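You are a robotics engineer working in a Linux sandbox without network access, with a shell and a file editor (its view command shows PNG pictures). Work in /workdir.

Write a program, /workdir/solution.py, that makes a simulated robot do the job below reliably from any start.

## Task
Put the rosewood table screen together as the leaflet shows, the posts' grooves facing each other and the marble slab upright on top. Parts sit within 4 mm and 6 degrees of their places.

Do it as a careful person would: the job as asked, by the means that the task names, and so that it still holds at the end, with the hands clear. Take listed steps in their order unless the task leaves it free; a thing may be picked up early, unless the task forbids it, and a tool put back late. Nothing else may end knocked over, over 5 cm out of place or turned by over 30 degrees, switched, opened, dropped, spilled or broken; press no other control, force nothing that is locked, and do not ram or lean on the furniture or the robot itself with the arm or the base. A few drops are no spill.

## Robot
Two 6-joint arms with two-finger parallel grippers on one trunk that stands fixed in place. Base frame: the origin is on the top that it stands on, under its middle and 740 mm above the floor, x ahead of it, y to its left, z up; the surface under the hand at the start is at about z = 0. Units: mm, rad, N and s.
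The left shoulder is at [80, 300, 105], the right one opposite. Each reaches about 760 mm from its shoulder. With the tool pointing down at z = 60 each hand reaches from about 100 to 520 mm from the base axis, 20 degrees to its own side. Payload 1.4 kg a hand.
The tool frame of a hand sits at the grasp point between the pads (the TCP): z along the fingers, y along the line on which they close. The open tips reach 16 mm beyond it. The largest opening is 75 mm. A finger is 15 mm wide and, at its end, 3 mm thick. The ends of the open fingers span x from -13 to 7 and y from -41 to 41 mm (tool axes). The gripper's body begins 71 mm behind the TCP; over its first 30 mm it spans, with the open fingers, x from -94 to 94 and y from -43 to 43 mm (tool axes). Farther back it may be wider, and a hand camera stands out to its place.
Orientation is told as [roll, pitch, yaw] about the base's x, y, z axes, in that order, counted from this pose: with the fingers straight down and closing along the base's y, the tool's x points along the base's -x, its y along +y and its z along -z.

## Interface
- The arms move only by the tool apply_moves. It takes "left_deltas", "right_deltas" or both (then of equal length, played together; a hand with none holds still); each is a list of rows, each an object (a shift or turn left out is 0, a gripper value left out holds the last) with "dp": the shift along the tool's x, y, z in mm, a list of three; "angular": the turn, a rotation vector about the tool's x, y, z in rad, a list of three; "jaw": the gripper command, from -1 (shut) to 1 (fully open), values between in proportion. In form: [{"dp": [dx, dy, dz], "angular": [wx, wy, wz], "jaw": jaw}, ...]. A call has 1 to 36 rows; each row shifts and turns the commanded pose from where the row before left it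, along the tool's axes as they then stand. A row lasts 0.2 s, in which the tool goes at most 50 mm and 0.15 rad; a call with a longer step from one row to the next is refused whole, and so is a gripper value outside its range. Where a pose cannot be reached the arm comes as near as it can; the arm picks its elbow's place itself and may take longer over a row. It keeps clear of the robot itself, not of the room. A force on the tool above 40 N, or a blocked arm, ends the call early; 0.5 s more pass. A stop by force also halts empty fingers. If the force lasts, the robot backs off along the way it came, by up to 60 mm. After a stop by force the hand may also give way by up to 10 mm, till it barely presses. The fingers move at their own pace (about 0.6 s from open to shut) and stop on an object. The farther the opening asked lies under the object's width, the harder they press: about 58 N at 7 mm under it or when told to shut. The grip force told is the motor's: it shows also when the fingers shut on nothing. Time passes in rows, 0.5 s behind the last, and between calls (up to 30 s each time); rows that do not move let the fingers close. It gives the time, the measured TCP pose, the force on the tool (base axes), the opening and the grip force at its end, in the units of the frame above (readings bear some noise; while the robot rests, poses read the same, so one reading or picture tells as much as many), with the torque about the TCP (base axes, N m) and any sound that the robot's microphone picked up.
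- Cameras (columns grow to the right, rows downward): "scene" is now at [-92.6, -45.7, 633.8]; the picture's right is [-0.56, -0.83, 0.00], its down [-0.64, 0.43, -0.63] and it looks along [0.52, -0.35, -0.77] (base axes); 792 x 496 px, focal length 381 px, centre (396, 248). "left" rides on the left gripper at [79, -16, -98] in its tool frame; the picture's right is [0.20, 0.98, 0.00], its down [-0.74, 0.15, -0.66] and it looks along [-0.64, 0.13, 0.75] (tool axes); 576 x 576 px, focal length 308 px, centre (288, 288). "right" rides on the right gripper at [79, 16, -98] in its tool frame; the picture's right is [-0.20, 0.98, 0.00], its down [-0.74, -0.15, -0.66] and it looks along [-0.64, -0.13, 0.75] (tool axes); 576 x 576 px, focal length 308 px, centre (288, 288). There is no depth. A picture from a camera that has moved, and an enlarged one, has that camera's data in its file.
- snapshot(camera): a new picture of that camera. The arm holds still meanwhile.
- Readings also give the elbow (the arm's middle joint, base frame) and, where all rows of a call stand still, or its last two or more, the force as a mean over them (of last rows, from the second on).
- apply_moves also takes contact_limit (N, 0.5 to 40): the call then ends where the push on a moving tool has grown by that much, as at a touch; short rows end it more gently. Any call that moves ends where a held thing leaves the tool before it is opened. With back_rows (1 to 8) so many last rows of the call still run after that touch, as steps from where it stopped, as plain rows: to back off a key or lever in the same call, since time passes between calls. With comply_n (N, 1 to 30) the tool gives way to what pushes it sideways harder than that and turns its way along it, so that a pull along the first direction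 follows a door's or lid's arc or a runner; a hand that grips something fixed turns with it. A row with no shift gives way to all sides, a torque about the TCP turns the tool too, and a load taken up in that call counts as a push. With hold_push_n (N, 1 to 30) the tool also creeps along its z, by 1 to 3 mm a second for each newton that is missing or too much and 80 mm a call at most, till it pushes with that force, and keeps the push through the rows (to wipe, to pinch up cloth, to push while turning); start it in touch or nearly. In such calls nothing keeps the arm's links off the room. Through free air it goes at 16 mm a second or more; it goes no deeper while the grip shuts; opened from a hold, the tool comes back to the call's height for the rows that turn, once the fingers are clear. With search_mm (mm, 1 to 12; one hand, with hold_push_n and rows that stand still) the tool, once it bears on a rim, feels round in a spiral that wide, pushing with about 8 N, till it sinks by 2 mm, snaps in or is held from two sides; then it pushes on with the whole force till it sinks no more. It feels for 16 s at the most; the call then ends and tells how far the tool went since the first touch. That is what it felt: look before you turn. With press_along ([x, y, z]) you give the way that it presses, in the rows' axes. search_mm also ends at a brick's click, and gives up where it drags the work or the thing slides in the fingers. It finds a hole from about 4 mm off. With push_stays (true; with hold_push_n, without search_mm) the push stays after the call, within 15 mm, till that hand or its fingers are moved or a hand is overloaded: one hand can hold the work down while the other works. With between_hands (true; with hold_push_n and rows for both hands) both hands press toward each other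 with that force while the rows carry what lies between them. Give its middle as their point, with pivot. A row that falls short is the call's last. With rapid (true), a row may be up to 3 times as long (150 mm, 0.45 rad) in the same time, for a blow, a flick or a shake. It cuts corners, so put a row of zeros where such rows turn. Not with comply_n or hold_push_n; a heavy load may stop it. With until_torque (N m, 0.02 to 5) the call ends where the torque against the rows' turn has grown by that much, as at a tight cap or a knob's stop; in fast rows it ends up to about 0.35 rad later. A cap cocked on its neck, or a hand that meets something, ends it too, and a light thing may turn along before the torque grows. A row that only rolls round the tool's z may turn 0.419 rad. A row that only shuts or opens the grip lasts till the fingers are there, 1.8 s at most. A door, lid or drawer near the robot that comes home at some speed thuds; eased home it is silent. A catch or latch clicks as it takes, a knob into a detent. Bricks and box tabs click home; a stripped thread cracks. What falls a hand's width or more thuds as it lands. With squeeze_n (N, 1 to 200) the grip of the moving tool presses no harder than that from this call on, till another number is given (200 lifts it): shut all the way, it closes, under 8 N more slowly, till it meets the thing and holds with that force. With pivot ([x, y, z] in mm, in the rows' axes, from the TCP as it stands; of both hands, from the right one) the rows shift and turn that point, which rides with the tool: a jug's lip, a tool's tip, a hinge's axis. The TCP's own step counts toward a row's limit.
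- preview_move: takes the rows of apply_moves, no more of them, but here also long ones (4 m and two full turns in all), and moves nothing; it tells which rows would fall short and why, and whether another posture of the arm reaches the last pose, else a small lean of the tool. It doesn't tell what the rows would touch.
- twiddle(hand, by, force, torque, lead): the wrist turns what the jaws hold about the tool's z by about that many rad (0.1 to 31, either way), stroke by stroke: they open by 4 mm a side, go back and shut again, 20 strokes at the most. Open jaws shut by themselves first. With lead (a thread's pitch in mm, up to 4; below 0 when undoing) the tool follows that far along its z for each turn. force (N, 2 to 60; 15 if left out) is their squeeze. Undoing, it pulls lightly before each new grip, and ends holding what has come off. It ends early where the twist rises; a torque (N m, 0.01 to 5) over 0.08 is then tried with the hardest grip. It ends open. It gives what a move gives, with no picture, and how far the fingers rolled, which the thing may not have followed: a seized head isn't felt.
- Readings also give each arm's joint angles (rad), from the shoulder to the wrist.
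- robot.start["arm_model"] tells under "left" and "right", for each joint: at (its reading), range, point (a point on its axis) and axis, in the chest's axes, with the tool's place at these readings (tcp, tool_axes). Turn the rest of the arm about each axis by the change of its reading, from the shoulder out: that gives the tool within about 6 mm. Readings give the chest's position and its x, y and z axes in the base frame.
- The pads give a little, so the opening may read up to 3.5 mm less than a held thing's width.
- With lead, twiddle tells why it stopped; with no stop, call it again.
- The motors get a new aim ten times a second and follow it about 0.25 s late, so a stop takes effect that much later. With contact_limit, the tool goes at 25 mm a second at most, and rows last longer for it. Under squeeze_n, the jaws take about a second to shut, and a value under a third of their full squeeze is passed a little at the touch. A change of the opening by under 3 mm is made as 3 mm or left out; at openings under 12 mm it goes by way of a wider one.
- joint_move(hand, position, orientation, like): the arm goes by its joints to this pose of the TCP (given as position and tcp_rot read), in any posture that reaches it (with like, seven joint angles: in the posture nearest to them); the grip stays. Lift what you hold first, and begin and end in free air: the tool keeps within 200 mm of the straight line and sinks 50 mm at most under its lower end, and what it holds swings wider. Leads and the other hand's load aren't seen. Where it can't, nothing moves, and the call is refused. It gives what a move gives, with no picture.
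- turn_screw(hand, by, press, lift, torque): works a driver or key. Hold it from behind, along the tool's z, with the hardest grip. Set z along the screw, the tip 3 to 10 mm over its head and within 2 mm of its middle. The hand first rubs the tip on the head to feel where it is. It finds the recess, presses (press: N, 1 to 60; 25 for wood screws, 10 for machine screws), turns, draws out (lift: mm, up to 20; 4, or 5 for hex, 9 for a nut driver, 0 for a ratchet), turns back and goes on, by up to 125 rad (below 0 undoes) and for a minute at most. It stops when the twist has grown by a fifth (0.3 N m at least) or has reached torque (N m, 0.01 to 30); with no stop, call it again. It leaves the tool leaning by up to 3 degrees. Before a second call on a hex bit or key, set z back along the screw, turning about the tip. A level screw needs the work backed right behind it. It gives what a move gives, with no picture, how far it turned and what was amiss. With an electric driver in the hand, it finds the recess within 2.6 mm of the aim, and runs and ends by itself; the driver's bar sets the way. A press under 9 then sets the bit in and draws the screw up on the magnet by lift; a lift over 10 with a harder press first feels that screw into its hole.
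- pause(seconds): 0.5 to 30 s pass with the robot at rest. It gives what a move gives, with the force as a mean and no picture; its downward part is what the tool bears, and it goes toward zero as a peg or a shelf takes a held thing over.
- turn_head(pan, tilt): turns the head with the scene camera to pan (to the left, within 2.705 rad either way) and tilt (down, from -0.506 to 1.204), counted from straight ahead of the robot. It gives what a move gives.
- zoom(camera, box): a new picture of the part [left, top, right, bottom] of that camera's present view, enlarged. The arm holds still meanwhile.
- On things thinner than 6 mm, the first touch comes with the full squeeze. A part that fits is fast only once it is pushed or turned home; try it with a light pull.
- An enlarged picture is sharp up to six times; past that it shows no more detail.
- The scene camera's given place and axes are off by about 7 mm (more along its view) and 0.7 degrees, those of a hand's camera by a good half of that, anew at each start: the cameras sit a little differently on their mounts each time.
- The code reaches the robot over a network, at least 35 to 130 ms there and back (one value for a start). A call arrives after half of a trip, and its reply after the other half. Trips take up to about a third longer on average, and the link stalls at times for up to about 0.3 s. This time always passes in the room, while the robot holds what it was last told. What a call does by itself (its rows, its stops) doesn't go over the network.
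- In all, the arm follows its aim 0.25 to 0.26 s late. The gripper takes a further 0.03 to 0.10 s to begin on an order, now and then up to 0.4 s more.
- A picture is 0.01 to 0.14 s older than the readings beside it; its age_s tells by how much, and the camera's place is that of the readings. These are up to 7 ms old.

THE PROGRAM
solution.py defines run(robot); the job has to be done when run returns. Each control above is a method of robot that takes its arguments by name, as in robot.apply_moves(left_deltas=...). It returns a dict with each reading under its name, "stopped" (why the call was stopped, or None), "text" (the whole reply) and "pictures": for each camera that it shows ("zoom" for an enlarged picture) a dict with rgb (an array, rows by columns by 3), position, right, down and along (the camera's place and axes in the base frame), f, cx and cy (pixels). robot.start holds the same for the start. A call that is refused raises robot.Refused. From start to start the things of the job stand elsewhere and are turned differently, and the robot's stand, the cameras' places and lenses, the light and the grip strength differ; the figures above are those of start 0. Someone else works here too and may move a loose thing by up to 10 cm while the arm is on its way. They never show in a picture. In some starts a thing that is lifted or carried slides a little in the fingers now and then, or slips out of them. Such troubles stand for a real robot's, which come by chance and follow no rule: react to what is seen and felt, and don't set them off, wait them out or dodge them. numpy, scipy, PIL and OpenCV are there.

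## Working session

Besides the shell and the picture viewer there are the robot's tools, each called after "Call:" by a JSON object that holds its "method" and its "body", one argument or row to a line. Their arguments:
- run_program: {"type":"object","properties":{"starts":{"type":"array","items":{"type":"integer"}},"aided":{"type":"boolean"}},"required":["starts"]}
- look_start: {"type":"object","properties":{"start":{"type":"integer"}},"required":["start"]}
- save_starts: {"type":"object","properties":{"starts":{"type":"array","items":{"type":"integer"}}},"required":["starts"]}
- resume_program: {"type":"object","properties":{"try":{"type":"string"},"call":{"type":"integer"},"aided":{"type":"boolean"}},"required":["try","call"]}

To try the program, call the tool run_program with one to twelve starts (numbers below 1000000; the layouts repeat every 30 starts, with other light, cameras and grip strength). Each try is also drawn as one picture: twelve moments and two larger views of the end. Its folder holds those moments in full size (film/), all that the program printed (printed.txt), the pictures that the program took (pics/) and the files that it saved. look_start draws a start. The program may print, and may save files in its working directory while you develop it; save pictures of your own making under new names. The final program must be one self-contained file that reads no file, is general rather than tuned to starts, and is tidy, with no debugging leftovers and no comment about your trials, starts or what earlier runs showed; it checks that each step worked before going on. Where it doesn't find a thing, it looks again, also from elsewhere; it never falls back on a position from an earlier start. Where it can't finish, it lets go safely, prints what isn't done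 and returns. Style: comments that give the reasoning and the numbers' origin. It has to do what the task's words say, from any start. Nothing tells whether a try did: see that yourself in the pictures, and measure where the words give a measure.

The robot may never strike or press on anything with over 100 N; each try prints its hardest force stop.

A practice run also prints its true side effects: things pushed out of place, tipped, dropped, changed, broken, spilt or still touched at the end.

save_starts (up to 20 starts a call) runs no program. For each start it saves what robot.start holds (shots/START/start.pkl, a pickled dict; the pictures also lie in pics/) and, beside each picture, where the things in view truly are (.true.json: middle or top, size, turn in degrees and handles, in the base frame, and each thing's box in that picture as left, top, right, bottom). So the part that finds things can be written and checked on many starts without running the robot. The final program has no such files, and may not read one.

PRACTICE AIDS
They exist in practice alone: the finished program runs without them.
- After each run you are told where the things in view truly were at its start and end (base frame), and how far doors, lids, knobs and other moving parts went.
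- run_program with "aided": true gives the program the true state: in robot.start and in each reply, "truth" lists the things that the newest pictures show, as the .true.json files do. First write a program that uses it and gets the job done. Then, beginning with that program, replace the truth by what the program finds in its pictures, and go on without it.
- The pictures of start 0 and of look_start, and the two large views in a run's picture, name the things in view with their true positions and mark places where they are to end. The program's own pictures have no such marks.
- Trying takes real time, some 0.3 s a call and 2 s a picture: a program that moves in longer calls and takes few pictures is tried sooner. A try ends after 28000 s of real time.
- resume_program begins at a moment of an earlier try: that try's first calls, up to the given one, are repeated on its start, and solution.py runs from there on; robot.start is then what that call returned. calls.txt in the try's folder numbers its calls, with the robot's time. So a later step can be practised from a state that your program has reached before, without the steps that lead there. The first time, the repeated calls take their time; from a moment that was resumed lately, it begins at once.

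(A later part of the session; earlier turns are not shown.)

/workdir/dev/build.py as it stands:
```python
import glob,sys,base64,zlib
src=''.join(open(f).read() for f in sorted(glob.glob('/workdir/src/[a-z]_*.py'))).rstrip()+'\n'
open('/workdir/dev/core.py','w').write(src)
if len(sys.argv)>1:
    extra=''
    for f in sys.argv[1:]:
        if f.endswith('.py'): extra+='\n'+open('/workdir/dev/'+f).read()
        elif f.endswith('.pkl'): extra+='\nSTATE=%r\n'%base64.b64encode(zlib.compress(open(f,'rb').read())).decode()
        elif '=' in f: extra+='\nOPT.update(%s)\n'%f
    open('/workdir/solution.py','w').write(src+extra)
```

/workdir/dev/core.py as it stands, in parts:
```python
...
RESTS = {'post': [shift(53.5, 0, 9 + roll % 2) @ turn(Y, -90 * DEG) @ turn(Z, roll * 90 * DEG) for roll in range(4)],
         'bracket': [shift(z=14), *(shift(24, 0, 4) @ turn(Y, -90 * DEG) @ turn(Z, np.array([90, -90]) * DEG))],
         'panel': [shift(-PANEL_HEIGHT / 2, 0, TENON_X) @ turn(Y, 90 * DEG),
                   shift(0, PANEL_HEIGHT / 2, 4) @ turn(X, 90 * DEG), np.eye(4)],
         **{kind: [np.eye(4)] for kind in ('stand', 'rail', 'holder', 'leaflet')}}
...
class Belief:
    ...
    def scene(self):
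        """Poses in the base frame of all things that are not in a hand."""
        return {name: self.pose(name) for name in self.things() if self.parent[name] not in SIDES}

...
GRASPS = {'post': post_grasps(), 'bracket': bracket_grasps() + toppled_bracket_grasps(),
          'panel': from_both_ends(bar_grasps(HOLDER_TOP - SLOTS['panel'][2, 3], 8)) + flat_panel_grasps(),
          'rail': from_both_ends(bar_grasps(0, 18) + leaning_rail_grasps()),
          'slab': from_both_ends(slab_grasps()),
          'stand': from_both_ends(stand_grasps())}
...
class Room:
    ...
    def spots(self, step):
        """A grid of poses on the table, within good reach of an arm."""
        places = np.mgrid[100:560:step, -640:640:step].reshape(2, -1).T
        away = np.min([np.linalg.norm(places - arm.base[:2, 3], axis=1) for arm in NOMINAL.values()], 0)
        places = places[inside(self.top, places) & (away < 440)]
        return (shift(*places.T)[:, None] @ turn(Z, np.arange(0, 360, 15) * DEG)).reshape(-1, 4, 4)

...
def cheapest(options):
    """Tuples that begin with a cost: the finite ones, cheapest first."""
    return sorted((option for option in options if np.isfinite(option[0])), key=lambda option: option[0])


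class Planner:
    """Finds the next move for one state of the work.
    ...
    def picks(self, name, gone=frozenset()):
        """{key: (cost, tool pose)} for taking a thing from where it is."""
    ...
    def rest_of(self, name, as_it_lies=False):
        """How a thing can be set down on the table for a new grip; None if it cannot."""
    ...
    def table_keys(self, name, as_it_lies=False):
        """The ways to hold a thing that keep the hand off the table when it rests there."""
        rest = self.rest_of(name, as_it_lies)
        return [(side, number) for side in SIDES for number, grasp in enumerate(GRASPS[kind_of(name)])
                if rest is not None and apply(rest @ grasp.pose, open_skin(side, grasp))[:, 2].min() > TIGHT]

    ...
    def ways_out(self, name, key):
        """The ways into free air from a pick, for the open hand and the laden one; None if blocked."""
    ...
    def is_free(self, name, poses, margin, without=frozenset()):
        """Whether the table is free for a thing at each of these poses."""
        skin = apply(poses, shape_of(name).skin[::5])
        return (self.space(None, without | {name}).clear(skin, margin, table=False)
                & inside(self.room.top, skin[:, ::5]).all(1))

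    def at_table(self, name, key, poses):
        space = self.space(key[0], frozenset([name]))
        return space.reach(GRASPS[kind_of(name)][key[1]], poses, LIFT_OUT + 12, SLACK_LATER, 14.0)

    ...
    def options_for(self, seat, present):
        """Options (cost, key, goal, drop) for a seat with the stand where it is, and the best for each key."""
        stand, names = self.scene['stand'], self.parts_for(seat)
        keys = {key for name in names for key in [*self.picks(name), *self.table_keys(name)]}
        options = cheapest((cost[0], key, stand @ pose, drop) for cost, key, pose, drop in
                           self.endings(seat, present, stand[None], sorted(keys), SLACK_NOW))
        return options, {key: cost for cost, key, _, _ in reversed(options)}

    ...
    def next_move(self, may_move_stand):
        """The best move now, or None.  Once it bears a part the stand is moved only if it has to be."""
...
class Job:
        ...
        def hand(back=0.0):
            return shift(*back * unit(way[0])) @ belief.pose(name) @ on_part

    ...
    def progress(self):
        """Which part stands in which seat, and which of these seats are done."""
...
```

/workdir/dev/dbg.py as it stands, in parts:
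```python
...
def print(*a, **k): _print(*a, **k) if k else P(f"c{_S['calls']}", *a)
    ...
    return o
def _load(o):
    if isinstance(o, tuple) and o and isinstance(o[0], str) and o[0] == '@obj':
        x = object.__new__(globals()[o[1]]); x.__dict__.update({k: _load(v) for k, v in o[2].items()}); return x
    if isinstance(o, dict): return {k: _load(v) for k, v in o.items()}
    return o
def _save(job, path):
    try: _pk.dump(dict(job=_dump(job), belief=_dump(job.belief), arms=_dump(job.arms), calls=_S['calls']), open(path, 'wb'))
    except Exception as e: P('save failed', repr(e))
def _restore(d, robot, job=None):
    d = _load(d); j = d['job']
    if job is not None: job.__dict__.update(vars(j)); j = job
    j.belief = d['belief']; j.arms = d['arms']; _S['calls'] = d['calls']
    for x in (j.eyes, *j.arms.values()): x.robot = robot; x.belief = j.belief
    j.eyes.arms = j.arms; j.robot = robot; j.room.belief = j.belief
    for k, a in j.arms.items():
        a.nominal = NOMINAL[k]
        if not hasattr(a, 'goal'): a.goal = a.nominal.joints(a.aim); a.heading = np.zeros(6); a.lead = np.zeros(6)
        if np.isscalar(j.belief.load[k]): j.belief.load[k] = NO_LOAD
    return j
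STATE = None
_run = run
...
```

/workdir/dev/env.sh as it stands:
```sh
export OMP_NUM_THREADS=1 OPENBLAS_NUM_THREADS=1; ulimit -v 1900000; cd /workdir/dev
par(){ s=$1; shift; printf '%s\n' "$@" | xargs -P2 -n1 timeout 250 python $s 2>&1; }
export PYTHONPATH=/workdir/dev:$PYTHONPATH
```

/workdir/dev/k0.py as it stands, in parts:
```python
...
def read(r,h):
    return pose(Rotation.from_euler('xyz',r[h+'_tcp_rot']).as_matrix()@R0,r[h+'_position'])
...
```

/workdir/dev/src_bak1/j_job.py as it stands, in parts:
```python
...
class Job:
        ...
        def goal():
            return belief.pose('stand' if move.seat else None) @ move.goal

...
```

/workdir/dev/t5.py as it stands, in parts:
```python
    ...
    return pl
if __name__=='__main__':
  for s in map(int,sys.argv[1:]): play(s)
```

```bash
cd /workdir/dev; . ./env.sh; python build.py; cat t5.py; cat > t18.py <<'E'
import sys,pickle,time
import core
exec(open('core.py').read(),globals()) if 0 else None
from core import *
import core as C
src=open('dbg.py').read()
i=src.index('def _load'); j=src.index('def _save'); k=src.index('def _restore'); l=src.index('STATE = None')
C._S={}
exec(src[i:j]+src[k:l],C.__dict__)
np.set_printoptions(precision=1,suppress=True,linewidth=200)
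def load(f):
    return C._restore(pickle.load(open(f,'rb')),None)
def planner(job):
    st,fi=job.progress(); return Planner(job.room,job.belief.scene(),st,fi,[])
def desc(m):
    if m is None: return None
    h = m.goal @ m.grasp.pose
    return f"{m.name}:{m.side[0]} -> {m.seat or (m.goal[:3, 3].round().tolist(), round(np.degrees(np.arctan2(m.goal[1, 1], m.goal[0, 1]))))} up {m.goal[2,:3].round(1)} tilt {np.degrees(np.arccos(min(1,-m.hand[2, 2]))):.0f}>{np.degrees(np.arccos(min(1,-h[2, 2]))):.0f} drop {m.drop}"
if __name__=='__main__':
  for f in sys.argv[1:]:
    job=load(f); pl=planner(job)
    print(f, 'panel', pl.scene['panel'][:3,3], pl.scene['panel'][2,:3], 'stand', pl.scene['stand'][:3,3], np.degrees(np.arctan2(pl.scene['stand'][1,0],pl.scene['stand'][0,0])), 'holder', pl.scene['holder'][:3,3])
    pk=pl.picks('panel'); print(' picks', {k:round(float(v[0]),1) for k,v in pk.items()})
    print(' ways', [k for k in pk if pl.ways_out('panel',k)])
    options,worth=pl.options_for('panel',list(pl.standing)); print(' worth',{k:round(float(v),1) for k,v in worth.items()})
    print(' table keys', [k for k in pl.table_keys('panel') if k[0]=='right'])
    t=time.time(); print(' move', desc(pl.next_move(False)), time.time()-t)
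E
python t18.py ../runs/051_start152/state_498.pkl ../runs/051_start152/state_563.pkl ../runs/051_start152/state_658.pkl ../runs/051_start152/state_712.pkl; grep "^\[[0-9]*\] ##" ../runs/051_start152/log.txt | head -50
```

```text
import time,sys
from core import *
import k0,pickle;from lay import *
def world(s,seed=0):
    r=pickle.load(open(f'/workdir/shots/{s}/start.pkl','rb'));P=poses(s)
    if 'post2' not in P: P['post2']=shift(280,-430,0)@turn(Z,1.5)@RESTS['post'][0]
    if 'leaflet1' not in P:
        c=P['stand'][:2,3];P['leaflet1']=shift({19:385,7:500,16:480,12:450,22:440}.get(s,470),c[1])@turn(Z,-np.pi/2)
    q={h:NOMINAL[h].joints(k0.read(r,h)) for h in SIDES};parked={h:np.r_[q[h][0],PARKED[1:]] for h in SIDES}
    reach=np.vstack([apply(T,b.corners) for h in SIDES for qq in (q[h],parked[h]) for b,T in NOMINAL[h].bodies(qq,75)])
    room=Room(Belief(),parked,reach);room.widen(P)
    for h in SIDES: room.parked[h]=room.farther_out(h)
    return P,room
def desc(m):
    g=m.grasp.pose;h=m.goal@g;return f"{m.name}:{m.side[0]}"+(f">({m.goal[0,3]:.0f},{m.goal[1,3]:.0f},{np.degrees(np.arctan2(m.goal[1,0],m.goal[0,0])):.0f})" if not m.seat else '')+f"t{np.degrees(np.arccos(min(1,-h[2,2]))):.0f}"+(f"d{m.drop}" if m.drop else '')
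def play(s,stop=99):
    P,room=world(s);standing={};filled=set();out=[];t=time.time();n=0
    for it in range(22):
        if len(filled)==9: break
        pl=Planner(room,P,standing,filled,[])
        if it==stop: return pl
        m=pl.next_move(n<4)
        if m is None: out.append(f'STUCK{it}');break
        out.append(desc(m))
        if m.name=='stand': P=pl.moved('stand',m.goal).scene;n+=1
        else:
            P={**P,m.name:m.goal}
            if m.seat:
                standing[m.seat]=m.name;L=inverse(P['stand'])@m.goal
                if min(gap(L,SEATS[m.seat]@y)[1] for y in SYMMETRIES[kind_of(m.name)])<.1: filled.add(m.seat)
    import resource;print(s,'%.0fs %dMB'%(time.time()-t,resource.getrusage(0).ru_maxrss/1e3),len(out),' '.join(out).replace('bracket','b').replace('post','p').replace('stand','S'),flush=True)
    return pl
if __name__=='__main__':
  for s in map(int,sys.argv[1:]): play(s)
../runs/051_start152/state_498.pkl panel [ 129.3 -211.9    3.9] [ 0.  1. -0.] stand [ 296.  -159.1    0.1] -179.2298146458733 holder [180.6  46.   -0.1]
 picks {}
 ways []
 worth {('right', 22): 9.3, ('right', 28): 7.1, ('right', 23): 7.0, ('right', 24): 6.4, ('right', 29): 4.0}
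 table keys [('right', 5), ('right', 6), ('right', 7), ('right', 10), ('right', 11), ('right', 12), ('right', 13), ('right', 15), ('right', 16), ('right', 17), ('right', 18), ('right', 20), ('right', 21), ('right', 22), ('right', 23), ('right', 24), ('right', 25), ('right', 26), ('right', 27), ('right', 28), ('right', 29), ('right', 30), ('right', 31), ('right', 32), ('right', 33), ('right', 34), ('right', 39), ('right', 72), ('right', 74), ('right', 75), ('right', 76), ('right', 77), ('right', 78), ('right', 79), ('right', 80), ('right', 81), ('right', 82), ('right', 83), ('right', 84), ('right', 85), ('right', 86), ('right', 87), ('right', 88), ('right', 89), ('right', 90), ('right', 91), ('right', 92), ('right', 93)]
 move None 7.121520280838013
../runs/051_start152/state_563.pkl panel [ 166.5 -224.3    4.4] [-0.  1.  0.] stand [ 296.7 -158.6    0.2] -179.21028306200432 holder [181.4  46.5  -0.1]
 picks {}
 ways []
 worth {('right', 22): 9.3, ('right', 28): 7.1, ('right', 23): 7.0, ('right', 24): 6.4, ('right', 29): 4.0}
 table keys [('right', 5), ('right', 6), ('right', 7), ('right', 10), ('right', 11), ('right', 12), ('right', 13), ('right', 15), ('right', 16), ('right', 17), ('right', 18), ('right', 20), ('right', 21), ('right', 22), ('right', 23), ('right', 24), ('right', 25), ('right', 26), ('right', 27), ('right', 28), ('right', 29), ('right', 30), ('right', 31), ('right', 32), ('right', 33), ('right', 34), ('right', 39), ('right', 72), ('right', 74), ('right', 75), ('right', 76), ('right', 77), ('right', 78), ('right', 79), ('right', 80), ('right', 81), ('right', 82), ('right', 83), ('right', 84), ('right', 85), ('right', 86), ('right', 87), ('right', 88), ('right', 89), ('right', 90), ('right', 91), ('right', 92), ('right', 93)]
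 move stand:r -> ([297.0, -177.0, 0.0], -84) up [ 0. -0.  1.] tilt 44>44 drop 0 7.381031513214111
../runs/051_start152/state_658.pkl panel [293.2 -60.5   3.9] [-0.  1. -0.] stand [ 300.6 -239.4   -0. ] -164.89904125358655 holder [181.1  46.5  -0. ]
 picks {('right', 70): 0.0, ('right', 71): 0.0, ('right', 72): 0.0, ('right', 73): 0.0, ('right', 74): 0.0, ('right', 75): 1.0, ('right', 76): 0.0, ('left', 70): 3.6, ('left', 71): 3.6, ('left', 72): 3.5, ('left', 73): 2.2, ('left', 74): 2.5, ('left', 75): 1.0, ('left', 76): 0.9, ('left', 77): 3.9, ('left', 78): 1.8, ('left', 80): 3.6, ('left', 82): 0.9}
 ways [('right', 70), ('right', 71), ('right', 72), ('right', 73), ('right', 74), ('right', 75), ('right', 76), ('left', 70), ('left', 71), ('left', 72), ('left', 73), ('left', 74), ('left', 75), ('left', 76), ('left', 78), ('left', 80), ('left', 82)]
 worth {('right', 22): 8.6, ('right', 18): 8.5, ('right', 28): 6.7, ('right', 23): 6.3, ('right', 24): 5.6, ('right', 29): 4.0}
 table keys [('right', 5), ('right', 6), ('right', 7), ('right', 10), ('right', 11), ('right', 12), ('right', 13), ('right', 15), ('right', 16), ('right', 17), ('right', 18), ('right', 20), ('right', 21), ('right', 22), ('right', 23), ('right', 24), ('right', 25), ('right', 26), ('right', 27), ('right', 28), ('right', 29), ('right', 30), ('right', 31), ('right', 32), ('right', 33), ('right', 34), ('right', 39), ('right', 72), ('right', 74), ('right', 75), ('right', 76), ('right', 77), ('right', 78), ('right', 79), ('right', 80), ('right', 81), ('right', 82), ('right', 83), ('right', 84), ('right', 85), ('right', 86), ('right', 87), ('right', 88), ('right', 89), ('right', 90), ('right', 91), ('right', 92), ('right', 93)]
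 move panel:r -> ([293.0, -60.0, 4.0], 150) up [0. 1. 0.] tilt 0>0 drop 0 0.36600446701049805
../runs/051_start152/state_712.pkl panel [294.9 -59.9   3.9] [-0.  1. -0.] stand [ 300.5 -239.5   -0. ] -164.91610714705746 holder [181.1  46.5  -0. ]
 picks {('right', 70): 0.0, ('right', 71): 0.0, ('right', 72): 0.0, ('right', 73): 0.0, ('right', 74): 0.0, ('right', 75): 1.1, ('right', 76): 0.0, ('left', 70): 3.4, ('left', 71): 3.4, ('left', 72): 3.6, ('left', 73): 2.0, ('left', 74): 2.5, ('left', 75): 1.1, ('left', 76): 0.9, ('left', 78): 1.8, ('left', 80): 3.7, ('left', 82): 0.9}
 ways [('right', 70), ('right', 71), ('right', 72), ('right', 73), ('right', 74), ('right', 75), ('right', 76), ('left', 70), ('left', 71), ('left', 72), ('left', 73), ('left', 74), ('left', 75), ('left', 76), ('left', 78), ('left', 80), ('left', 82)]
 worth {('right', 22): 8.6, ('right', 18): 8.5, ('right', 28): 6.7, ('right', 23): 6.3, ('right', 24): 5.6, ('right', 29): 4.0}
 table keys [('right', 5), ('right', 6), ('right', 7), ('right', 10), ('right', 11), ('right', 12), ('right', 13), ('right', 15), ('right', 16), ('right', 17), ('right', 18), ('right', 20), ('right', 21), ('right', 22), ('right', 23), ('right', 24), ('right', 25), ('right', 26), ('right', 27), ('right', 28), ('right', 29), ('right', 30), ('right', 31), ('right', 32), ('right', 33), ('right', 34), ('right', 39), ('right', 72), ('right', 74), ('right', 75), ('right', 76), ('right', 77), ('right', 78), ('right', 79), ('right', 80), ('right', 81), ('right', 82), ('right', 83), ('right', 84), ('right', 85), ('right', 86), ('right', 87), ('right', 88), ('right', 89), ('right', 90), ('right', 91), ('right', 92), ('right', 93)]
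 move panel:r -> ([293.0, -60.0, 4.0], 150) up [0. 1. 0.] tilt 0>0 drop 0 0.3776588439941406
[465] ## c465 0s plan(0s) panel:r -> panel tilt 30 drop 24
[484] ## DROP at [208.7 -60.1 242.4]
[484] ## c484 Trouble: dropped.
[487] ## take stock
[498] ## believed [ 147.5 -218.2    3.9] up [ 0.1 57.3 -0.1]
[498] ## c498 39s plan(8s) None
[498] ## c498 Trouble: no way is found to go on.
[498] ## take stock
[511] ## believed [ 147.9 -218.1    3.9] up [-0.1 57.3  0.2]
[511] ## c511 60s plan(9s) None
[511] ## c511 Trouble: no way is found to go on.
[511] ## take stock
[524] ## believed [ 148.1 -218.2    3.9] up [-0.1 57.3  0.3]
[524] ## c524 80s plan(8s) None
[524] ## c524 Trouble: no way is found to go on.
[524] ## take stock
[537] ## believed [ 148.2 -218.1    3.9] up [-0.1 57.3  0.3]
[537] ## c537 99s plan(7s) None
[537] ## c537 Trouble: no way is found to go on.
[537] ## take stock
[550] ## believed [ 148.4 -218.1    3.9] up [-0.1 57.3  0.2]
[550] ## c550 119s plan(9s) None
[550] ## c550 Trouble: no way is found to go on.
[550] ## take stock
[563] ## believed [ 148.4 -218.     4.5] up [-0.5 57.3  0.3]
[563] ## c563 139s plan(8s) stand:r -> ([297.0, -177.0], -174) tilt 44 drop 0
[579] ## believed [ 148.5 -218.     4.5] up [-0.5 57.3  0.3]
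[579] ## c579 162s plan(6s) stand:l -> ([300.0, -240.0], -165) tilt 52 drop 0
[597] ## believed [ 148.5 -218.     4.5] up [-0.5 57.3  0.3]
[597] ## c597 183s plan(1s) panel:r -> ([160.0, -111.0], 0) tilt 0 drop 0
[629] ## believed [ 161.1 -129.5    4. ] up [ 0.  57.3 -0. ]
[629] ## c629 210s plan(1s) panel:r -> ([293.0, -60.0], 60) tilt 0 drop 0
[658] ## believed [309.9 -70.    3.9] up [-0.1 57.3 -0. ]
[658] ## c658 234s plan(1s) panel:r -> ([293.0, -60.0], 60) tilt 0 drop 0
[685] ## believed [309.8 -69.9   4. ] up [-0.  57.3 -0. ]
[685] ## c685 254s plan(1s) panel:r -> ([293.0, -60.0], 60) tilt 0 drop 0
[712] ## believed [311.5 -69.5   3.9] up [-0.1 57.3 -0. ]
[712] ## c712 273s plan(1s) panel:r -> ([293.0, -60.0], 60) tilt 0 drop 0
[741] ## believed [310.7 -70.1   3.9] up [-0.1 57.3 -0. ]
[741] ## c741 295s plan(1s) panel:r -> ([293.0, -60.0], 60) tilt 0 drop 0
[751] ## STOP apply_moves stopped in row 10 (right hand): the held thing left the tool; the commanded pose is now the measured one
[751] ## c751 Trouble: the right arm was stopped in row 10 (right hand): the held thing left the tool; the commanded pose is now the measured one.
[755] ## take stock
[768] ## believed [310.3 -71.5   4.1] up [ 0.2 57.3  0.5]
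[768] ## c768 313s plan(1s) panel:r -> ([293.0, -60.0], 60) tilt 35 drop 0
[796] ## believed [312.  -68.7   4. ] up [-0.  57.3 -0. ]
[796] ## c796 336s plan(1s) panel:r -> ([293.0, -60.0], 60) tilt 35 drop 0
[824] ## believed [312.1 -68.6   4. ] up [-0.1 57.3 -0. ]
[824] ## c824 356s plan(1s) panel:r -> ([293.0, -60.0], 60) tilt 35 drop 0
[851] ## believed [310.2 -70.1   4. ] up [-0.  57.3 -0. ]
```

```bash
cd /workdir/dev; . ./env.sh; cat > t19.py <<'E'
from t18 import *
job=load('../runs/051_start152/state_658.pkl'); pl=planner(job)
print({n:(T[:3,3].round(),round(np.degrees(np.arctan2(T[1,0],T[0,0])))) for n,T in pl.scene.items()})
options,worth=pl.options_for('panel',list(pl.standing))
name='panel';self=pl
wanted = cheapest((worth.get(key, np.inf), key) for key in self.table_keys(name))[:12]
print(wanted)
poses = self.room.spots(30) @ self.rest_of(name)
print(len(poses))
poses = poses[self.is_free(name, poses, 25.0)]
print(len(poses))
then = np.min([cost + self.at_table(name, key, poses) for cost, key in wanted], 0)
print(np.isfinite(then).sum())
poses=poses[np.isfinite(then)];then=then[np.isfinite(then)]
for p,t in zip(poses,then): print(p[:3,3],p[:3,2],t)
for key in pl.picks('panel'):
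    c=self.at_table(name,key,poses); print(key,np.isfinite(c).sum(), c.min())
for k in (22,23,24,28,29):
    h=RESTS['panel'][0]@GRASPS['panel'][k].pose; print(k,h[:3,3],h[:3,2],h[:3,0])
for k in range(70,94):
    h=RESTS['panel'][0]@GRASPS['panel'][k].pose; print(k,h[:3,3],h[:3,2],h[:3,0])
E
python t19.py | head -120
```

```text
{'holder': (array([181.,  47.,  -0.]), -5), 'bracket1': (array([ 218., -232.,   28.]), -75), 'bracket2': (array([ 233., -288.,   28.]), 105), 'bracket3': (array([ 368., -191.,   27.]), -75), 'bracket4': (array([ 383., -247.,   27.]), 105), 'slab': (array([227.,  43.,   6.]), 85), 'leaflet1': (array([ 429., -194.,    0.]), -88), 'leaflet2': (array([455., 505.,   0.]), -89), 'stand': (array([ 301., -239.,   -0.]), -165), 'post1': (array([ 376., -219.,   27.]), -165), 'post2': (array([ 225., -260.,   28.]), 15), 'rail': (array([ 351., -384.,    0.]), -124), 'panel': (array([293., -60.,   4.]), 60)}
[(np.float64(4.0), ('right', 29)), (np.float64(5.625063850565751), ('right', 24)), (np.float64(6.270997187224587), ('right', 23)), (np.float64(6.7333333333333325), ('right', 28)), (np.float64(8.486314803415956), ('right', 18)), (np.float64(8.62178988649977), ('right', 22))]
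6240
2058
42
[148.5 -95.   73.5] [-1.  -0.3  0. ] 8.781624606284629
[178.5 -95.   73.5] [-1.  -0.3  0. ] 4.0
[ 180.4 -506.6   73.5] [0.5 0.9 0. ] 5.789550971768095
[ 210.4 -506.6   73.5] [0.5 0.9 0. ] 6.612076624299395
[ 239.2 -160.    73.5] [-1.  0.  0.] 6.670997187224588
[ 245.  -508.5   73.5] [0.3 1.  0. ] 4.0
[ 269.2 -430.    73.5] [-1.  0.  0.] 5.1309898522233075
[ 268.5 -395.    73.5] [-1.  -0.3  0. ] 4.0
[ 266.6 -390.4   73.5] [-0.9 -0.5  0. ] 8.765951691624243
[ 268.5 -365.    73.5] [-1.  -0.3  0. ] 4.383613869406996
[ 266.6 -360.4   73.5] [-0.9 -0.5  0. ] 4.0
[ 266.6 -169.6   73.5] [-0.9  0.5  0. ] 5.403571785112532
[ 268.5 -165.    73.5] [-1.   0.3  0. ] 4.0
[ 269.2 -160.    73.5] [-1.  0.  0.] 4.62628687245351
[ 269.2 -130.    73.5] [-1.  0.  0.] 4.0
[ 269.2 -100.    73.5] [-1.  0.  0.] 4.0
[ 275.  -508.5   73.5] [0.3 1.  0. ] 7.133333333333333
[ 298.5 -395.    73.5] [-1.  -0.3  0. ] 4.0
[ 296.6 -390.4   73.5] [-0.9 -0.5  0. ] 4.0
[ 298.5 -365.    73.5] [-1.  -0.3  0. ] 5.6178519901951605
[ 296.6 -360.4   73.5] [-0.9 -0.5  0. ] 4.0
[ 293.6 -356.4   73.5] [-0.7 -0.7  0. ] 8.955056733592935
[ 296.6 -330.4   73.5] [-0.9 -0.5  0. ] 4.0
[ 293.6 -326.4   73.5] [-0.7 -0.7  0. ] 4.0
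[ 296.6 -199.6   73.5] [-0.9  0.5  0. ] 4.0
[ 298.5 -195.    73.5] [-1.   0.3  0. ] 7.133333333333333
[ 296.6 -169.6   73.5] [-0.9  0.5  0. ] 4.0
[ 298.5 -165.    73.5] [-1.   0.3  0. ] 4.0
[ 298.5 -135.    73.5] [-1.   0.3  0. ] 4.0
[ 275.  -111.5   73.5] [ 0.3 -1.   0. ] 8.71370101061803
[ 323.6 -356.4   73.5] [-0.7 -0.7  0. ] 4.0
[ 326.6 -330.4   73.5] [-0.9 -0.5  0. ] 4.0
[ 323.6 -326.4   73.5] [-0.7 -0.7  0. ] 4.0
[ 319.6 -323.4   73.5] [-0.5 -0.9  0. ] 9.871490408691724
[ 323.6 -296.4   73.5] [-0.7 -0.7  0. ] 4.0
[ 319.6 -293.4   73.5] [-0.5 -0.9  0. ] 4.0
[ 310.  -140.8   73.5] [-0. -1.  0.] 7.133333333333333
[ 328.5 -135.    73.5] [-1.   0.3  0. ] 4.0
[ 349.6 -326.6   73.5] [-0.5  0.9  0. ] 7.133333333333333
[ 353.6 -296.4   73.5] [-0.7 -0.7  0. ] 4.0
[ 349.6 -293.4   73.5] [-0.5 -0.9  0. ] 4.0
[ 345.  -261.5   73.5] [-0.3 -1.   0. ] 9.677530700305857
('right', 70) 0 inf
('right', 71) 0 inf
('right', 72) 0 inf
('right', 73) 0 inf
('right', 74) 0 inf
('right', 75) 0 inf
('right', 76) 0 inf
('left', 70) 0 inf
('left', 71) 0 inf
('left', 72) 0 inf
('left', 73) 0 inf
('left', 74) 0 inf
('left', 75) 0 inf
('left', 76) 0 inf
('left', 77) 0 inf
('left', 78) 0 inf
('left', 80) 0 inf
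('left', 82) 0 inf
22 [ 16.9   0.  107.1] [-0.9  0.  -0.4] [-0.4  0.   0.9]
23 [16.9  0.  95.1] [-0.9  0.  -0.4] [-0.4  0.   0.9]
24 [16.9  0.  83.1] [-0.9  0.  -0.4] [-0.4  0.   0.9]
28 [16.6  0.  97. ] [-0.9  0.  -0.5] [-0.5  0.   0.9]
29 [16.6  0.  85. ] [-0.9  0.  -0.5] [-0.5  0.   0.9]
70 [ 0.  16.3 77. ] [-0. -1. -0.] [-0. -0.  1.]
71 [ 0.  16.3 70. ] [-0. -1. -0.] [-0.  0. -1.]
72 [ -0.   16.3 107. ] [-0. -1. -0.] [-0. -0.  1.]
73 [  0.   16.3 100. ] [-0. -1. -0.] [-0.  0. -1.]
74 [ -0.   16.3 137. ] [-0. -1. -0.] [-0. -0.  1.]
75 [ -0.   16.3 130. ] [-0. -1. -0.] [-0.  0. -1.]
76 [ 0.  16.7 86.1] [-0.  -0.8 -0.6] [-0.  -0.6  0.8]
77 [ 0.  20.7 80.4] [-0.  -0.8 -0.6] [-0.   0.6 -0.8]
78 [ -0.   16.7 116.1] [-0.  -0.8 -0.6] [-0.  -0.6  0.8]
79 [ -0.   20.7 110.4] [-0.  -0.8 -0.6] [-0.   0.6 -0.8]
80 [ -0.   16.7 146.1] [-0.  -0.8 -0.6] [-0.  -0.6  0.8]
81 [ -0.   20.7 140.4] [-0.  -0.8 -0.6] [-0.   0.6 -0.8]
82 [ 0.  15.6 88. ] [ 0.  -0.7 -0.7] [-0.  -0.7  0.7]
83 [ 0.  20.5 83. ] [ 0.  -0.7 -0.7] [-0.   0.7 -0.7]
84 [ -0.   15.6 118. ] [ 0.  -0.7 -0.7] [-0.  -0.7  0.7]
85 [ -0.   20.5 113. ] [ 0.  -0.7 -0.7] [-0.   0.7 -0.7]
86 [ -0.   15.6 148. ] [ 0.  -0.7 -0.7] [-0.  -0.7  0.7]
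87 [ -0.   20.5 143. ] [ 0.  -0.7 -0.7] [-0.   0.7 -0.7]
88 [ 0.  14.  89.4] [ 0.  -0.6 -0.8] [-0.  -0.8  0.6]
89 [ 0.  19.7 85.4] [ 0.  -0.6 -0.8] [-0.   0.8 -0.6]
90 [ -0.   14.  119.4] [ 0.  -0.6 -0.8] [-0.  -0.8  0.6]
91 [ -0.   19.7 115.4] [ 0.  -0.6 -0.8] [-0.   0.8 -0.6]
92 [ -0.   14.  149.4] [ 0.  -0.6 -0.8] [-0.  -0.8  0.6]
93 [ -0.   19.7 145.4] [ 0.  -0.6 -0.8] [-0.   0.8 -0.6]
```

```bash
cd /workdir; cat src/i_eyes.py; grep -n "RESTS" src/*.py | cut -c1-150
```

```text
# ---------------------------------------------------------------------------------------------
# Looking
# ---------------------------------------------------------------------------------------------

# Share of a model's edges that a fit finds: 0.4 to 0.85 if it is true, by the light; at most 0.33
# after a wide search in a wrong place, and under 0.2 on the bare table.
FOUND, STILL_THERE = 0.45, 0.27
LIKELY = {'leaflet': 0.15, 'post': 0.62, 'rail': 0.62}    # colour scores worth a closer look; else 0.5
HEAD_TILT = 0.887      # shows the table from the robot's foot to the leaflet
THINGS = ('holder', 'leaflet1', 'leaflet2', 'stand', 'post1', 'post2', 'rail', *SLOTS)


def node_of(camera):
    return f'{camera} camera'


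def verdict(fit):
    """Whether a thing is there by this fit: True, False, or None if too little of it shows."""
    if fit is None or fit.shown < 0.12 and fit.support < 0.6:
        return None
    return True if fit.support > STILL_THERE else False if fit.shown > 0.3 else None


class Eyes:
    def __init__(self, robot, belief, arms):
        self.robot, self.belief, self.arms = robot, belief, arms
        self.lenses = {camera: View(node_of(camera), picture) for camera, picture in robot.start['pictures'].items()}
        self.mounts = {}
        self.contents = {'holder': SLOTS}    # what stands in the things that are yet to be found
        self.fallen = set()                  # kinds of which a part may lie any way up
        self.last_seen = {}                  # where the thing of each kind was that has gone last
        # The mounts are off by some 7 mm and 0.7 degrees, the hands' by half of that; most along the view.
        belief.put('head', None, camera_pose(robot.start['pictures']['scene']), spread(0.3, 0.03))
        belief.put(node_of('scene'), 'head', np.eye(4), spread([4, 4, 8], 0.5))

    def mount(self, side):
        """Learn where a resting hand's camera is said to sit."""
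        picture = self.robot.snapshot(camera=side)['pictures'][side]
        self.mounts[side] = inverse(NOMINAL[side].tool(self.belief.joints[side])) @ camera_pose(picture)
        self.belief.put(node_of(side), side, self.mounts[side], spread([2.5, 2.5, 5], 0.3))

    def view(self, camera, window=None):
        if window is None:
            picture = self.robot.snapshot(camera=camera)['pictures'][camera]
        else:
            picture = self.robot.zoom(camera=camera, box=window)['pictures']['zoom']
        if camera in SIDES:
            joints = NOMINAL[camera].joints(camera_pose(picture) @ inverse(self.mounts[camera]))
            if np.isfinite(joints).all():
                self.arms[camera].note_joints(joints, self.belief.opening[camera])
        return View(node_of(camera), picture, window and self.lenses[camera].grey)

    def turn_head(self, pan, tilt=HEAD_TILT):
        self.robot.turn_head(pan=float(pan), tilt=float(tilt))
        picture = self.robot.snapshot(camera='scene')['pictures']['scene']
        self.belief.put('head', None, camera_pose(picture), spread(0.3, 0.03))
        return View(node_of('scene'), picture)

    def close_up(self, camera, points, margin):
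        """An enlarged view of these points of the base frame, with some mm round them."""
        lens = self.lenses[camera]
        seen = apply(inverse(self.belief.pose(lens.camera)), points)
        if camera == 'scene' and not lens.covers(seen, 25).all():
            x, y, z = points.mean(0) - self.belief.pose('head')[:3, 3]
            self.turn_head(np.arctan2(y, x), min(np.arctan2(-z, np.hypot(x, y)), 1.2))
            seen = apply(inverse(self.belief.pose(lens.camera)), points)
        pixels, border = lens.project(seen), margin * lens.focal / np.maximum(seen[:, 2:], 50)
        low, high = np.clip([(pixels - border).min(0), (pixels + border).max(0)], 0, lens.size)
        share = max(((high - low) / lens.size).max(), 1 / 5)
        if share > 0.9:
            return self.view(camera)
        low = np.clip((low + high - share * lens.size) / 2, 0, (1 - share) * lens.size)
        return self.view(camera, np.r_[low, low + share * lens.size].round().tolist())

    def corners(self, names):
        return np.vstack([apply(self.belief.pose(name), shape_of(name).corners) for name in names])

    def freedoms(self, name):
        """Covariances of how a thing may have moved, when it has: the likely way first."""
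        parent, pose = self.belief.parent[name], self.belief.local[name]
        if parent is None:
            slides, into = on_table(name, pose, 10, 6), adjoint(shift(*shape_of(name).centre))
            return [slides] + [0.5 * slides + into @ spread(5, 2.5) @ into.T] * (name == 'panel')    # it may lean
        if parent in SIDES:
            # Between the pads it slides downward, and hardly turns.  Seen edge on, it would fit
            # many a wrong pose if it were given more freedom.
            down = np.r_[unit(self.belief.pose(parent)[2, :3] * [1, 0, 1]), 0, 0, 0]
            slides = spread([0.8, 0.3, 0.8], np.array([0.5, 1.5, 0.5])) + 7 ** 2 * np.outer(down, down)
            return [adjoint(inverse(pose)) @ cov @ adjoint(inverse(pose)).T
                    for cov in (slides, spread([5, 0.3, 5], np.array([0.5, 4, 0.5])))]
        if parent == 'holder':    # its slots are wide enough to lean in
            return [spread([0.7, 0.8, 0.4], np.array([6, 1.5, 1.5])), spread([2, 2, 5], np.array([10, 4, 3]))]
        if name in BARS:    # they can push the posts aside, or bind
            return [spread([2.5, 1.2, height], np.array([1.2, 0.7, 0.7])) for height in (0.7, 15)]
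        splay = [spread(0.3, np.array([0.6, 3.0, 0.5]))] * (kind_of(name) == 'post')
        return [spread([0.6, 0.8, 3], 1.5), *splay, spread([0.6, 0.8, 6], 1.5)]

    def around(self, eye):
        """The bodies other than the camera's own housing."""
        return [(owner, body, pose) for owner, body, pose in self.belief.bodies()
                if not body.holds(apply(inverse(pose), eye[None, :3, 3]), 3.0)[0]]

    def model(self, view, name):
        """The thing with all that stands in it, and whatever may hide them in this view."""
        belief, family = self.belief, self.belief.family(name)
        members = [(shape_of(member), np.eye(4) if member == name else belief.local[member]) for member in family]
        eye = belief.pose(view.camera)
        others = [(body, inverse(eye) @ pose, 8.0 if owner in SIDES and node_of(owner) != view.camera else 1.0)
                  for owner, body, pose in self.around(eye) if owner not in family]
        return members, others

    def fit(self, view, name, slack_cov=0.0):
        members, others = self.model(view, name)
        expected = self.belief.relative(view.camera, name)[0]
        return fit_model(view, members, expected, self.belief.doubt(view.camera, name) + slack_cov, others)

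    def possible(self, view, name, fit):
        """A part cannot be lower than its slot or seat, however well some parallel edge there fits."""
        parent = self.belief.parent[name]
        seats = [pose for seat, pose in PLACES.get(parent, {}).items() if kind_of(seat) == kind_of(name)]
        return not seats or (inverse(self.belief.relative(view.camera, parent)[0]) @ fit.pose - seats[0])[2, 3] > -6

    def recognise(self, view, name):
        """Correct the belief by this view of a thing.  True, False, or None if too little shows."""
        if name == 'slab' and node_of(self.belief.parent[name]) == view.camera:
            if slide := slide_of(view, SHAPES[name], self.belief.relative(view.camera, name)[0]):
                self.belief.local[name] = self.belief.local[name] @ shift(z=-slide)
                self.belief.loosen(name, spread([1, 0.2, 1.5], 0.3))
        freedoms = self.freedoms(name)
        self.belief.loosen(name, 0.04 ** 2 * freedoms[0])
        fit, taken = self.fit(view, name), 0.0
        # The grip tells that a held part is there.  Where it is, the head may judge only if much of it shows.
        held = self.belief.parent[name] in SIDES
        least, shown = STILL_THERE if held else FOUND, 0.45 if held and view.camera == node_of('scene') else 0.12
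        for freedom in freedoms:
            moved = fit and self.fit(view, name, freedom)
            if (moved and moved.shown > shown and moved.support > least and self.possible(view, name, moved)
                    and outdoes(view, moved, fit)):
                fit, taken = moved, freedom
        self.belief.loosen(name, taken)
        if verdict(fit):
            self.belief.observe(view.camera, name, fit.pose, fit.information)
        return verdict(fit)

    def view_of(self, camera, names):
        doubt = max(np.sqrt(self.belief.doubt(node_of(camera), name).diagonal()[:3].max()) for name in names)
        points = self.corners([member for name in names for member in self.belief.family(name)])
        return self.close_up(camera, points, 14 + 2.5 * doubt)

    def look(self, camera, names):
        """Look at the things in one picture; tells for each whether it was there."""
        view = self.view_of(camera, names)
        return {name: self.recognise(view, name) for name in names}

    def has_risen(self, camera, name):
        """Whether a thing that should lie on the table is seen to have been pulled up."""
        view = self.close_up(camera, self.corners([name]), 40)
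        down, up = self.fit(view, name), self.fit(view, name, spread([1.5, 1.5, 15], np.array([3, 3, 1])))
        return bool(down and up and outdoes(view, up, down) and (self.belief.pose(view.camera) @ up.pose)[2, 3] > 7)

    def forget(self, name):
        if self.belief.parent[name] is not None or kind_of(name) == 'bracket':
            self.fallen.add(kind_of(name))
        self.last_seen[kind_of(name)] = self.corners([name]).mean(0) * [1, 1, 0]
        self.contents[name] = {member: self.belief.local[member] for member in self.belief.family(name)[1:]}
        self.belief.drop(name)

    def on_table(self):
        return [name for name in self.belief.things() if self.belief.parent[name] is None and kind_of(name) != 'leaflet']

    def forget_loose_parts(self):
        """When the work is stuck, one of them may have been taken for another."""
        for name in self.on_table():
            if kind_of(name) in ORDER:
                self.forget(name)

    def review(self):
        """Look again at all that is known, and forget what has gone."""
        for name in self.on_table():
            view = self.view_of('scene', [name])
            if self.recognise(view, name) is False:
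                self.forget(name)
                continue
            # Parts that stand in it are partly hidden: good enough to count them, not to measure them.
            for member in self.belief.family(name)[1:]:
                if verdict(self.fit(view, member)) is False and self.recognise(view, member) is False:
                    self.forget(member)

    def missing(self, kind=None):
        """The things to be looked for; what stands in a missing thing will be found with it."""
        elsewhere = [member for name, members in self.contents.items() if name not in self.belief.parent
                     for member in members]
        return [name for name in THINGS if kind in (None, kind_of(name))
                and name not in self.belief.parent and name not in elsewhere]

    def lacking(self):
        """A leaflet is only an obstacle, and one that the head cannot see is out of the way."""
        return [name for name in self.missing() if kind_of(name) != 'leaflet']

    def suppose(self, name, parent, pose):
        self.belief.put(name, parent, pose, spread(0.1, 0.1))
        self.belief.loosen(name, self.freedoms(name)[-1])
        for member, place in self.contents.get(name, {}).items():
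            self.belief.put(member, name, place, spread([0.7, 0.7, 0.3], 0.8))

    def credit(self, view, name, fit):
        """How strongly edges and colours speak for a fit; 0 if they leave doubt."""
        members, others = self.model(view, name)
        others = [(shape, fit.pose @ place) for shape, place in members[1:]] + [other[:2] for other in others]
        # A true fit matches by 0.7 or more.  A leaflet is printed all over, so there only the edges tell.
        match = 0.85 if kind_of(name) == 'leaflet' else colour_match(view, shape_of(name), fit.pose, others)
        if fit.support + 0.4 * (match - 0.7) < FOUND or match < 0.6:
            return 0.0
        # The empty slot has the panel's colour and edges like its own, but no carving.
        carving = agreement(view, fit.pose, fit.edges)[fit.edges.carved]
        if name == 'panel' and carving.sum() < 0.35 * carving.size + 4:
            return 0.0
        # Each edge that is found speaks for a model, and each that is missing against it.
        # A post that is taken end for end has nearly as many, but its match is 0.1 lower.
        return (fit.support - STILL_THERE) * fit.edges.weights.sum() + 200 * match

    def identify(self, camera, guesses):
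        """Enlarge the place of these guesses (kind, parent, pose) and take the one that fits best.

        Returns the thing's name, or None, and whether it is sure.
        """
        belief = self.belief
        points = [apply(belief.pose(parent) @ pose, SHAPES[kind].corners) for kind, parent, pose in guesses]
        view, trials = self.close_up(camera, np.vstack(points), 30), []
        for kind, parent, pose in guesses:
            for name in self.missing(kind)[:1]:
                self.suppose(name, parent, pose)
                fit = self.fit(view, name)
                if fit and fit.shown > 0.35 and self.possible(view, name, fit):
                    off = (belief.pose(view.camera) @ fit.pose - belief.pose(name))[:3] @ [*SHAPES[kind].centre, 1]
                    if credit := self.credit(view, name, fit):
                        trials.append((credit, fit, np.linalg.norm(off), name, parent, pose))
                belief.drop(name)
        if not trials:
            return None, False
        _, fit, distance, name, *place = max(trials, key=lambda trial: trial[0])
        self.suppose(name, *place)
        belief.observe(view.camera, name, fit.pose, fit.information)
        # A fit that has come a long way may have stopped short of the truth; for a leaflet that will do.
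        sure = distance < 18 or kind_of(name) == 'leaflet'
        if kind_of(name) in ('post', 'rail'):
            sure &= ends_show(view, shape_of(name), fit.pose, [other[:2] for other in self.model(view, name)[1]])
        return name, sure

    def try_usual_places(self, camera, kind):
        """A part that has got away may well be in a slot or seat, and look there like one that lies."""
        for parent, places in PLACES.items():
            for pose in (pose for seat, pose in places.items() if kind_of(seat) == kind):
                taken = any(gap(pose, self.belief.local[name])[0] < 10 for name in self.belief.family(parent)[1:])
                if parent in self.belief.parent and kind in self.fallen and self.missing(kind) and not taken:
                    poses = pose @ turn(Z, np.arange(4 if kind == 'post' else 1) * 90 * DEG)
                    self.identify(camera, [(kind, parent, turned) for turned in poses])
        if kind == 'panel' and kind in self.fallen and self.missing(kind):
            self.try_carving(camera)

    def try_carving(self, camera):
        """A fallen panel may lie on the holder or lean on anything; its carving tells how."""
        view = self.close_up(camera, self.last_seen['panel'][None], 130)
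        poses = [max(self.belief.pose(view.camera) @ pose @ PANEL_TURNS, key=lambda pose: pose[2, Z])
                 for pose in carved_faces(view)]
        if guesses := [('panel', None, pose) for pose in poses if -20 < pose[2] @ [*SHAPES['panel'].centre, 1] < 100]:
            self.identify(camera, guesses)

    def ground_panel(self):
        """One view leaves the height of a fallen panel in doubt, but it rests on the table or the holder."""
        belief, skin = self.belief, SHAPES['panel'].skin
        for _ in range(3):
            pose = belief.pose('panel')
            over = SHAPES['holder'].holds(apply(inverse(belief.pose('holder')) @ pose, skin) * [1, 1, 0] + 10 * UP, -3.0)
            heights = apply(pose, skin)[:, 2] - HOLDER_TOP * over
            if abs(heights.min()) < 8:
                rate = np.r_[pose[2, :3], np.cross(skin[heights.argmin()], pose[2, :3])]
                belief.observe(None, 'panel', shift(z=-heights.min()) @ pose, np.outer(rate, rate) / 0.5 ** 2)

    def survey(self):
        """Search the whole table with the head's camera."""
        if not self.lacking():
            return
        shots = [(self.turn_head(pan), self.belief.pose('head')) for pan in (0.35, -0.7)]
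        for kind in dict.fromkeys(map(kind_of, THINGS)):
            self.try_usual_places('scene', kind)
            for view, head in shots:
                self.comb('scene', view, head @ self.belief.local[view.camera], kind)

    def glance(self, side):
        """Take in all that a hand's camera sees."""
        view = self.view(side)
        for name in self.on_table():
            self.recognise(view, name)
        for kind in dict.fromkeys(map(kind_of, self.lacking())):
            self.try_usual_places(side, kind)
            self.comb(side, view, self.belief.pose(view.camera), kind)

    def in_sight(self, side, q, points):
        """For each posture, which points the hand's camera would see well."""
        cameras = self.belief.linkage(side).tool(q) @ self.mounts[side]
        rays = points - cameras[:, None, :3, 3]
        seen, distance = rays @ cameras[:, :3, :3], np.linalg.norm(rays, axis=2)
        # The fingers cover the lower half of the picture.
        return (self.lenses[side].covers(seen, 110) & (seen[..., 1] < 0)
                & (distance < 420) & (rays[..., 2] < -0.55 * distance))

    def hidden(self, points):
        """Which of the points the head's camera cannot see."""
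        eye = self.belief.pose(node_of('scene'))[:3, 3]
        hidden = np.zeros(len(points), bool)
        for _, body, pose in self.belief.bodies():
            hidden |= body.hides(apply(inverse(pose), eye[None])[0], apply(inverse(pose), points), 5.0)
            hidden &= ~body.holds(apply(inverse(pose), points), 5.0)
        return hidden

    def comb(self, camera, view, eye, kind):
        """Try the likeliest places for a missing kind of thing in one view."""
        if not self.missing(kind):
            return
        covered = silhouettes(view, eye, [piece[1:] for piece in self.around(eye)], 1)
        found = [place for rest in self.rests(kind) for place in search(view, eye, covered, kind, rest)]
        found = [(score, pose, apply(pose, SHAPES[kind].centre[None])) for score, pose in found
                 if score > LIKELY.get(kind, 0.5)]
        tried = []
        # A thing that has fallen or been moved is seldom over 100 mm from where it was.
        for _, pose, centre in sorted(found, key=lambda place: max(
                np.linalg.norm(place[2] - self.last_seen.get(kind, place[2])) - 100, 0) / 300 - place[0]):
            if not self.missing(kind) or len(tried) > 2:
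                break
            taken = any(shape_of(name).holds(apply(inverse(at), centre), 12.0)[0]
                        for name, at in self.belief.scene().items())
            if not taken and all(np.linalg.norm(centre - other) > 15 for other in tried):
                tried.append(centre)
                self.make_sure(camera, kind, pose)

    def make_sure(self, camera, kind, pose):
        """Identify what lies at a likely place; if that leaves doubt, once more from where the fit ended."""
        for _ in range(2):
            name, sure = self.identify(camera, self.look_alikes(kind, pose))
            if sure or name is None:
                return
            kind, pose = kind_of(name), self.belief.pose(name)
            self.belief.drop(name)

    def rests(self, kind):
        return RESTS.get(kind, [])[:None if kind in self.fallen else 1]

    def look_alikes(self, kind, pose):
        """Guesses that show much the same patch of colour."""
        centre = shift(*(pose @ [*SHAPES[kind].centre, 1])[:2])
        if kind in ('holder', 'stand'):
            return [(kind, None, centre @ end @ inverse(centre) @ pose) for end in BOTH_WAYS]
        if kind not in ('post', 'rail'):
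            return [(kind, None, pose)]
        length = pose[:3, Z if kind == 'post' else X]
        lying = centre @ turn(Z, np.arctan2(length[1], length[0]))
        return [('rail', None, lying)] + [('post', None, lying @ end @ rest)
                                          for rest in self.rests('post') for end in BOTH_WAYS]


src/b_parts.py:103:RESTS = {'post': [shift(53.5, 0, 9 + roll % 2) @ turn(Y, -90 * DEG) @ turn(Z, roll * 90 * DEG) for roll in range(4)],
src/e_vision.py:345:                yield twist(np.vstack([place, rotation])[:, 0]) @ turn(X, np.pi) @ shift(z=-8) @ RESTS['panel'][1]
src/f_grasps.py:83:    return [Grasp(inverse(RESTS['panel'][1]) @ pose, width, width + 10, cost, False) for pose, width, _, cost, _ in grasps]
src/g_plan.py:348:        if kind not in RESTS or name in self.standing.values():
src/g_plan.py:351:            return RESTS[kind][as_it_lies] if self.toppled(name) else None
src/g_plan.py:353:        rests = RESTS[kind][:None if as_it_lies or kind == 'post' else 1]
src/i_eyes.py:347:        return RESTS.get(kind, [])[:None if kind in self.fallen else 1]
```

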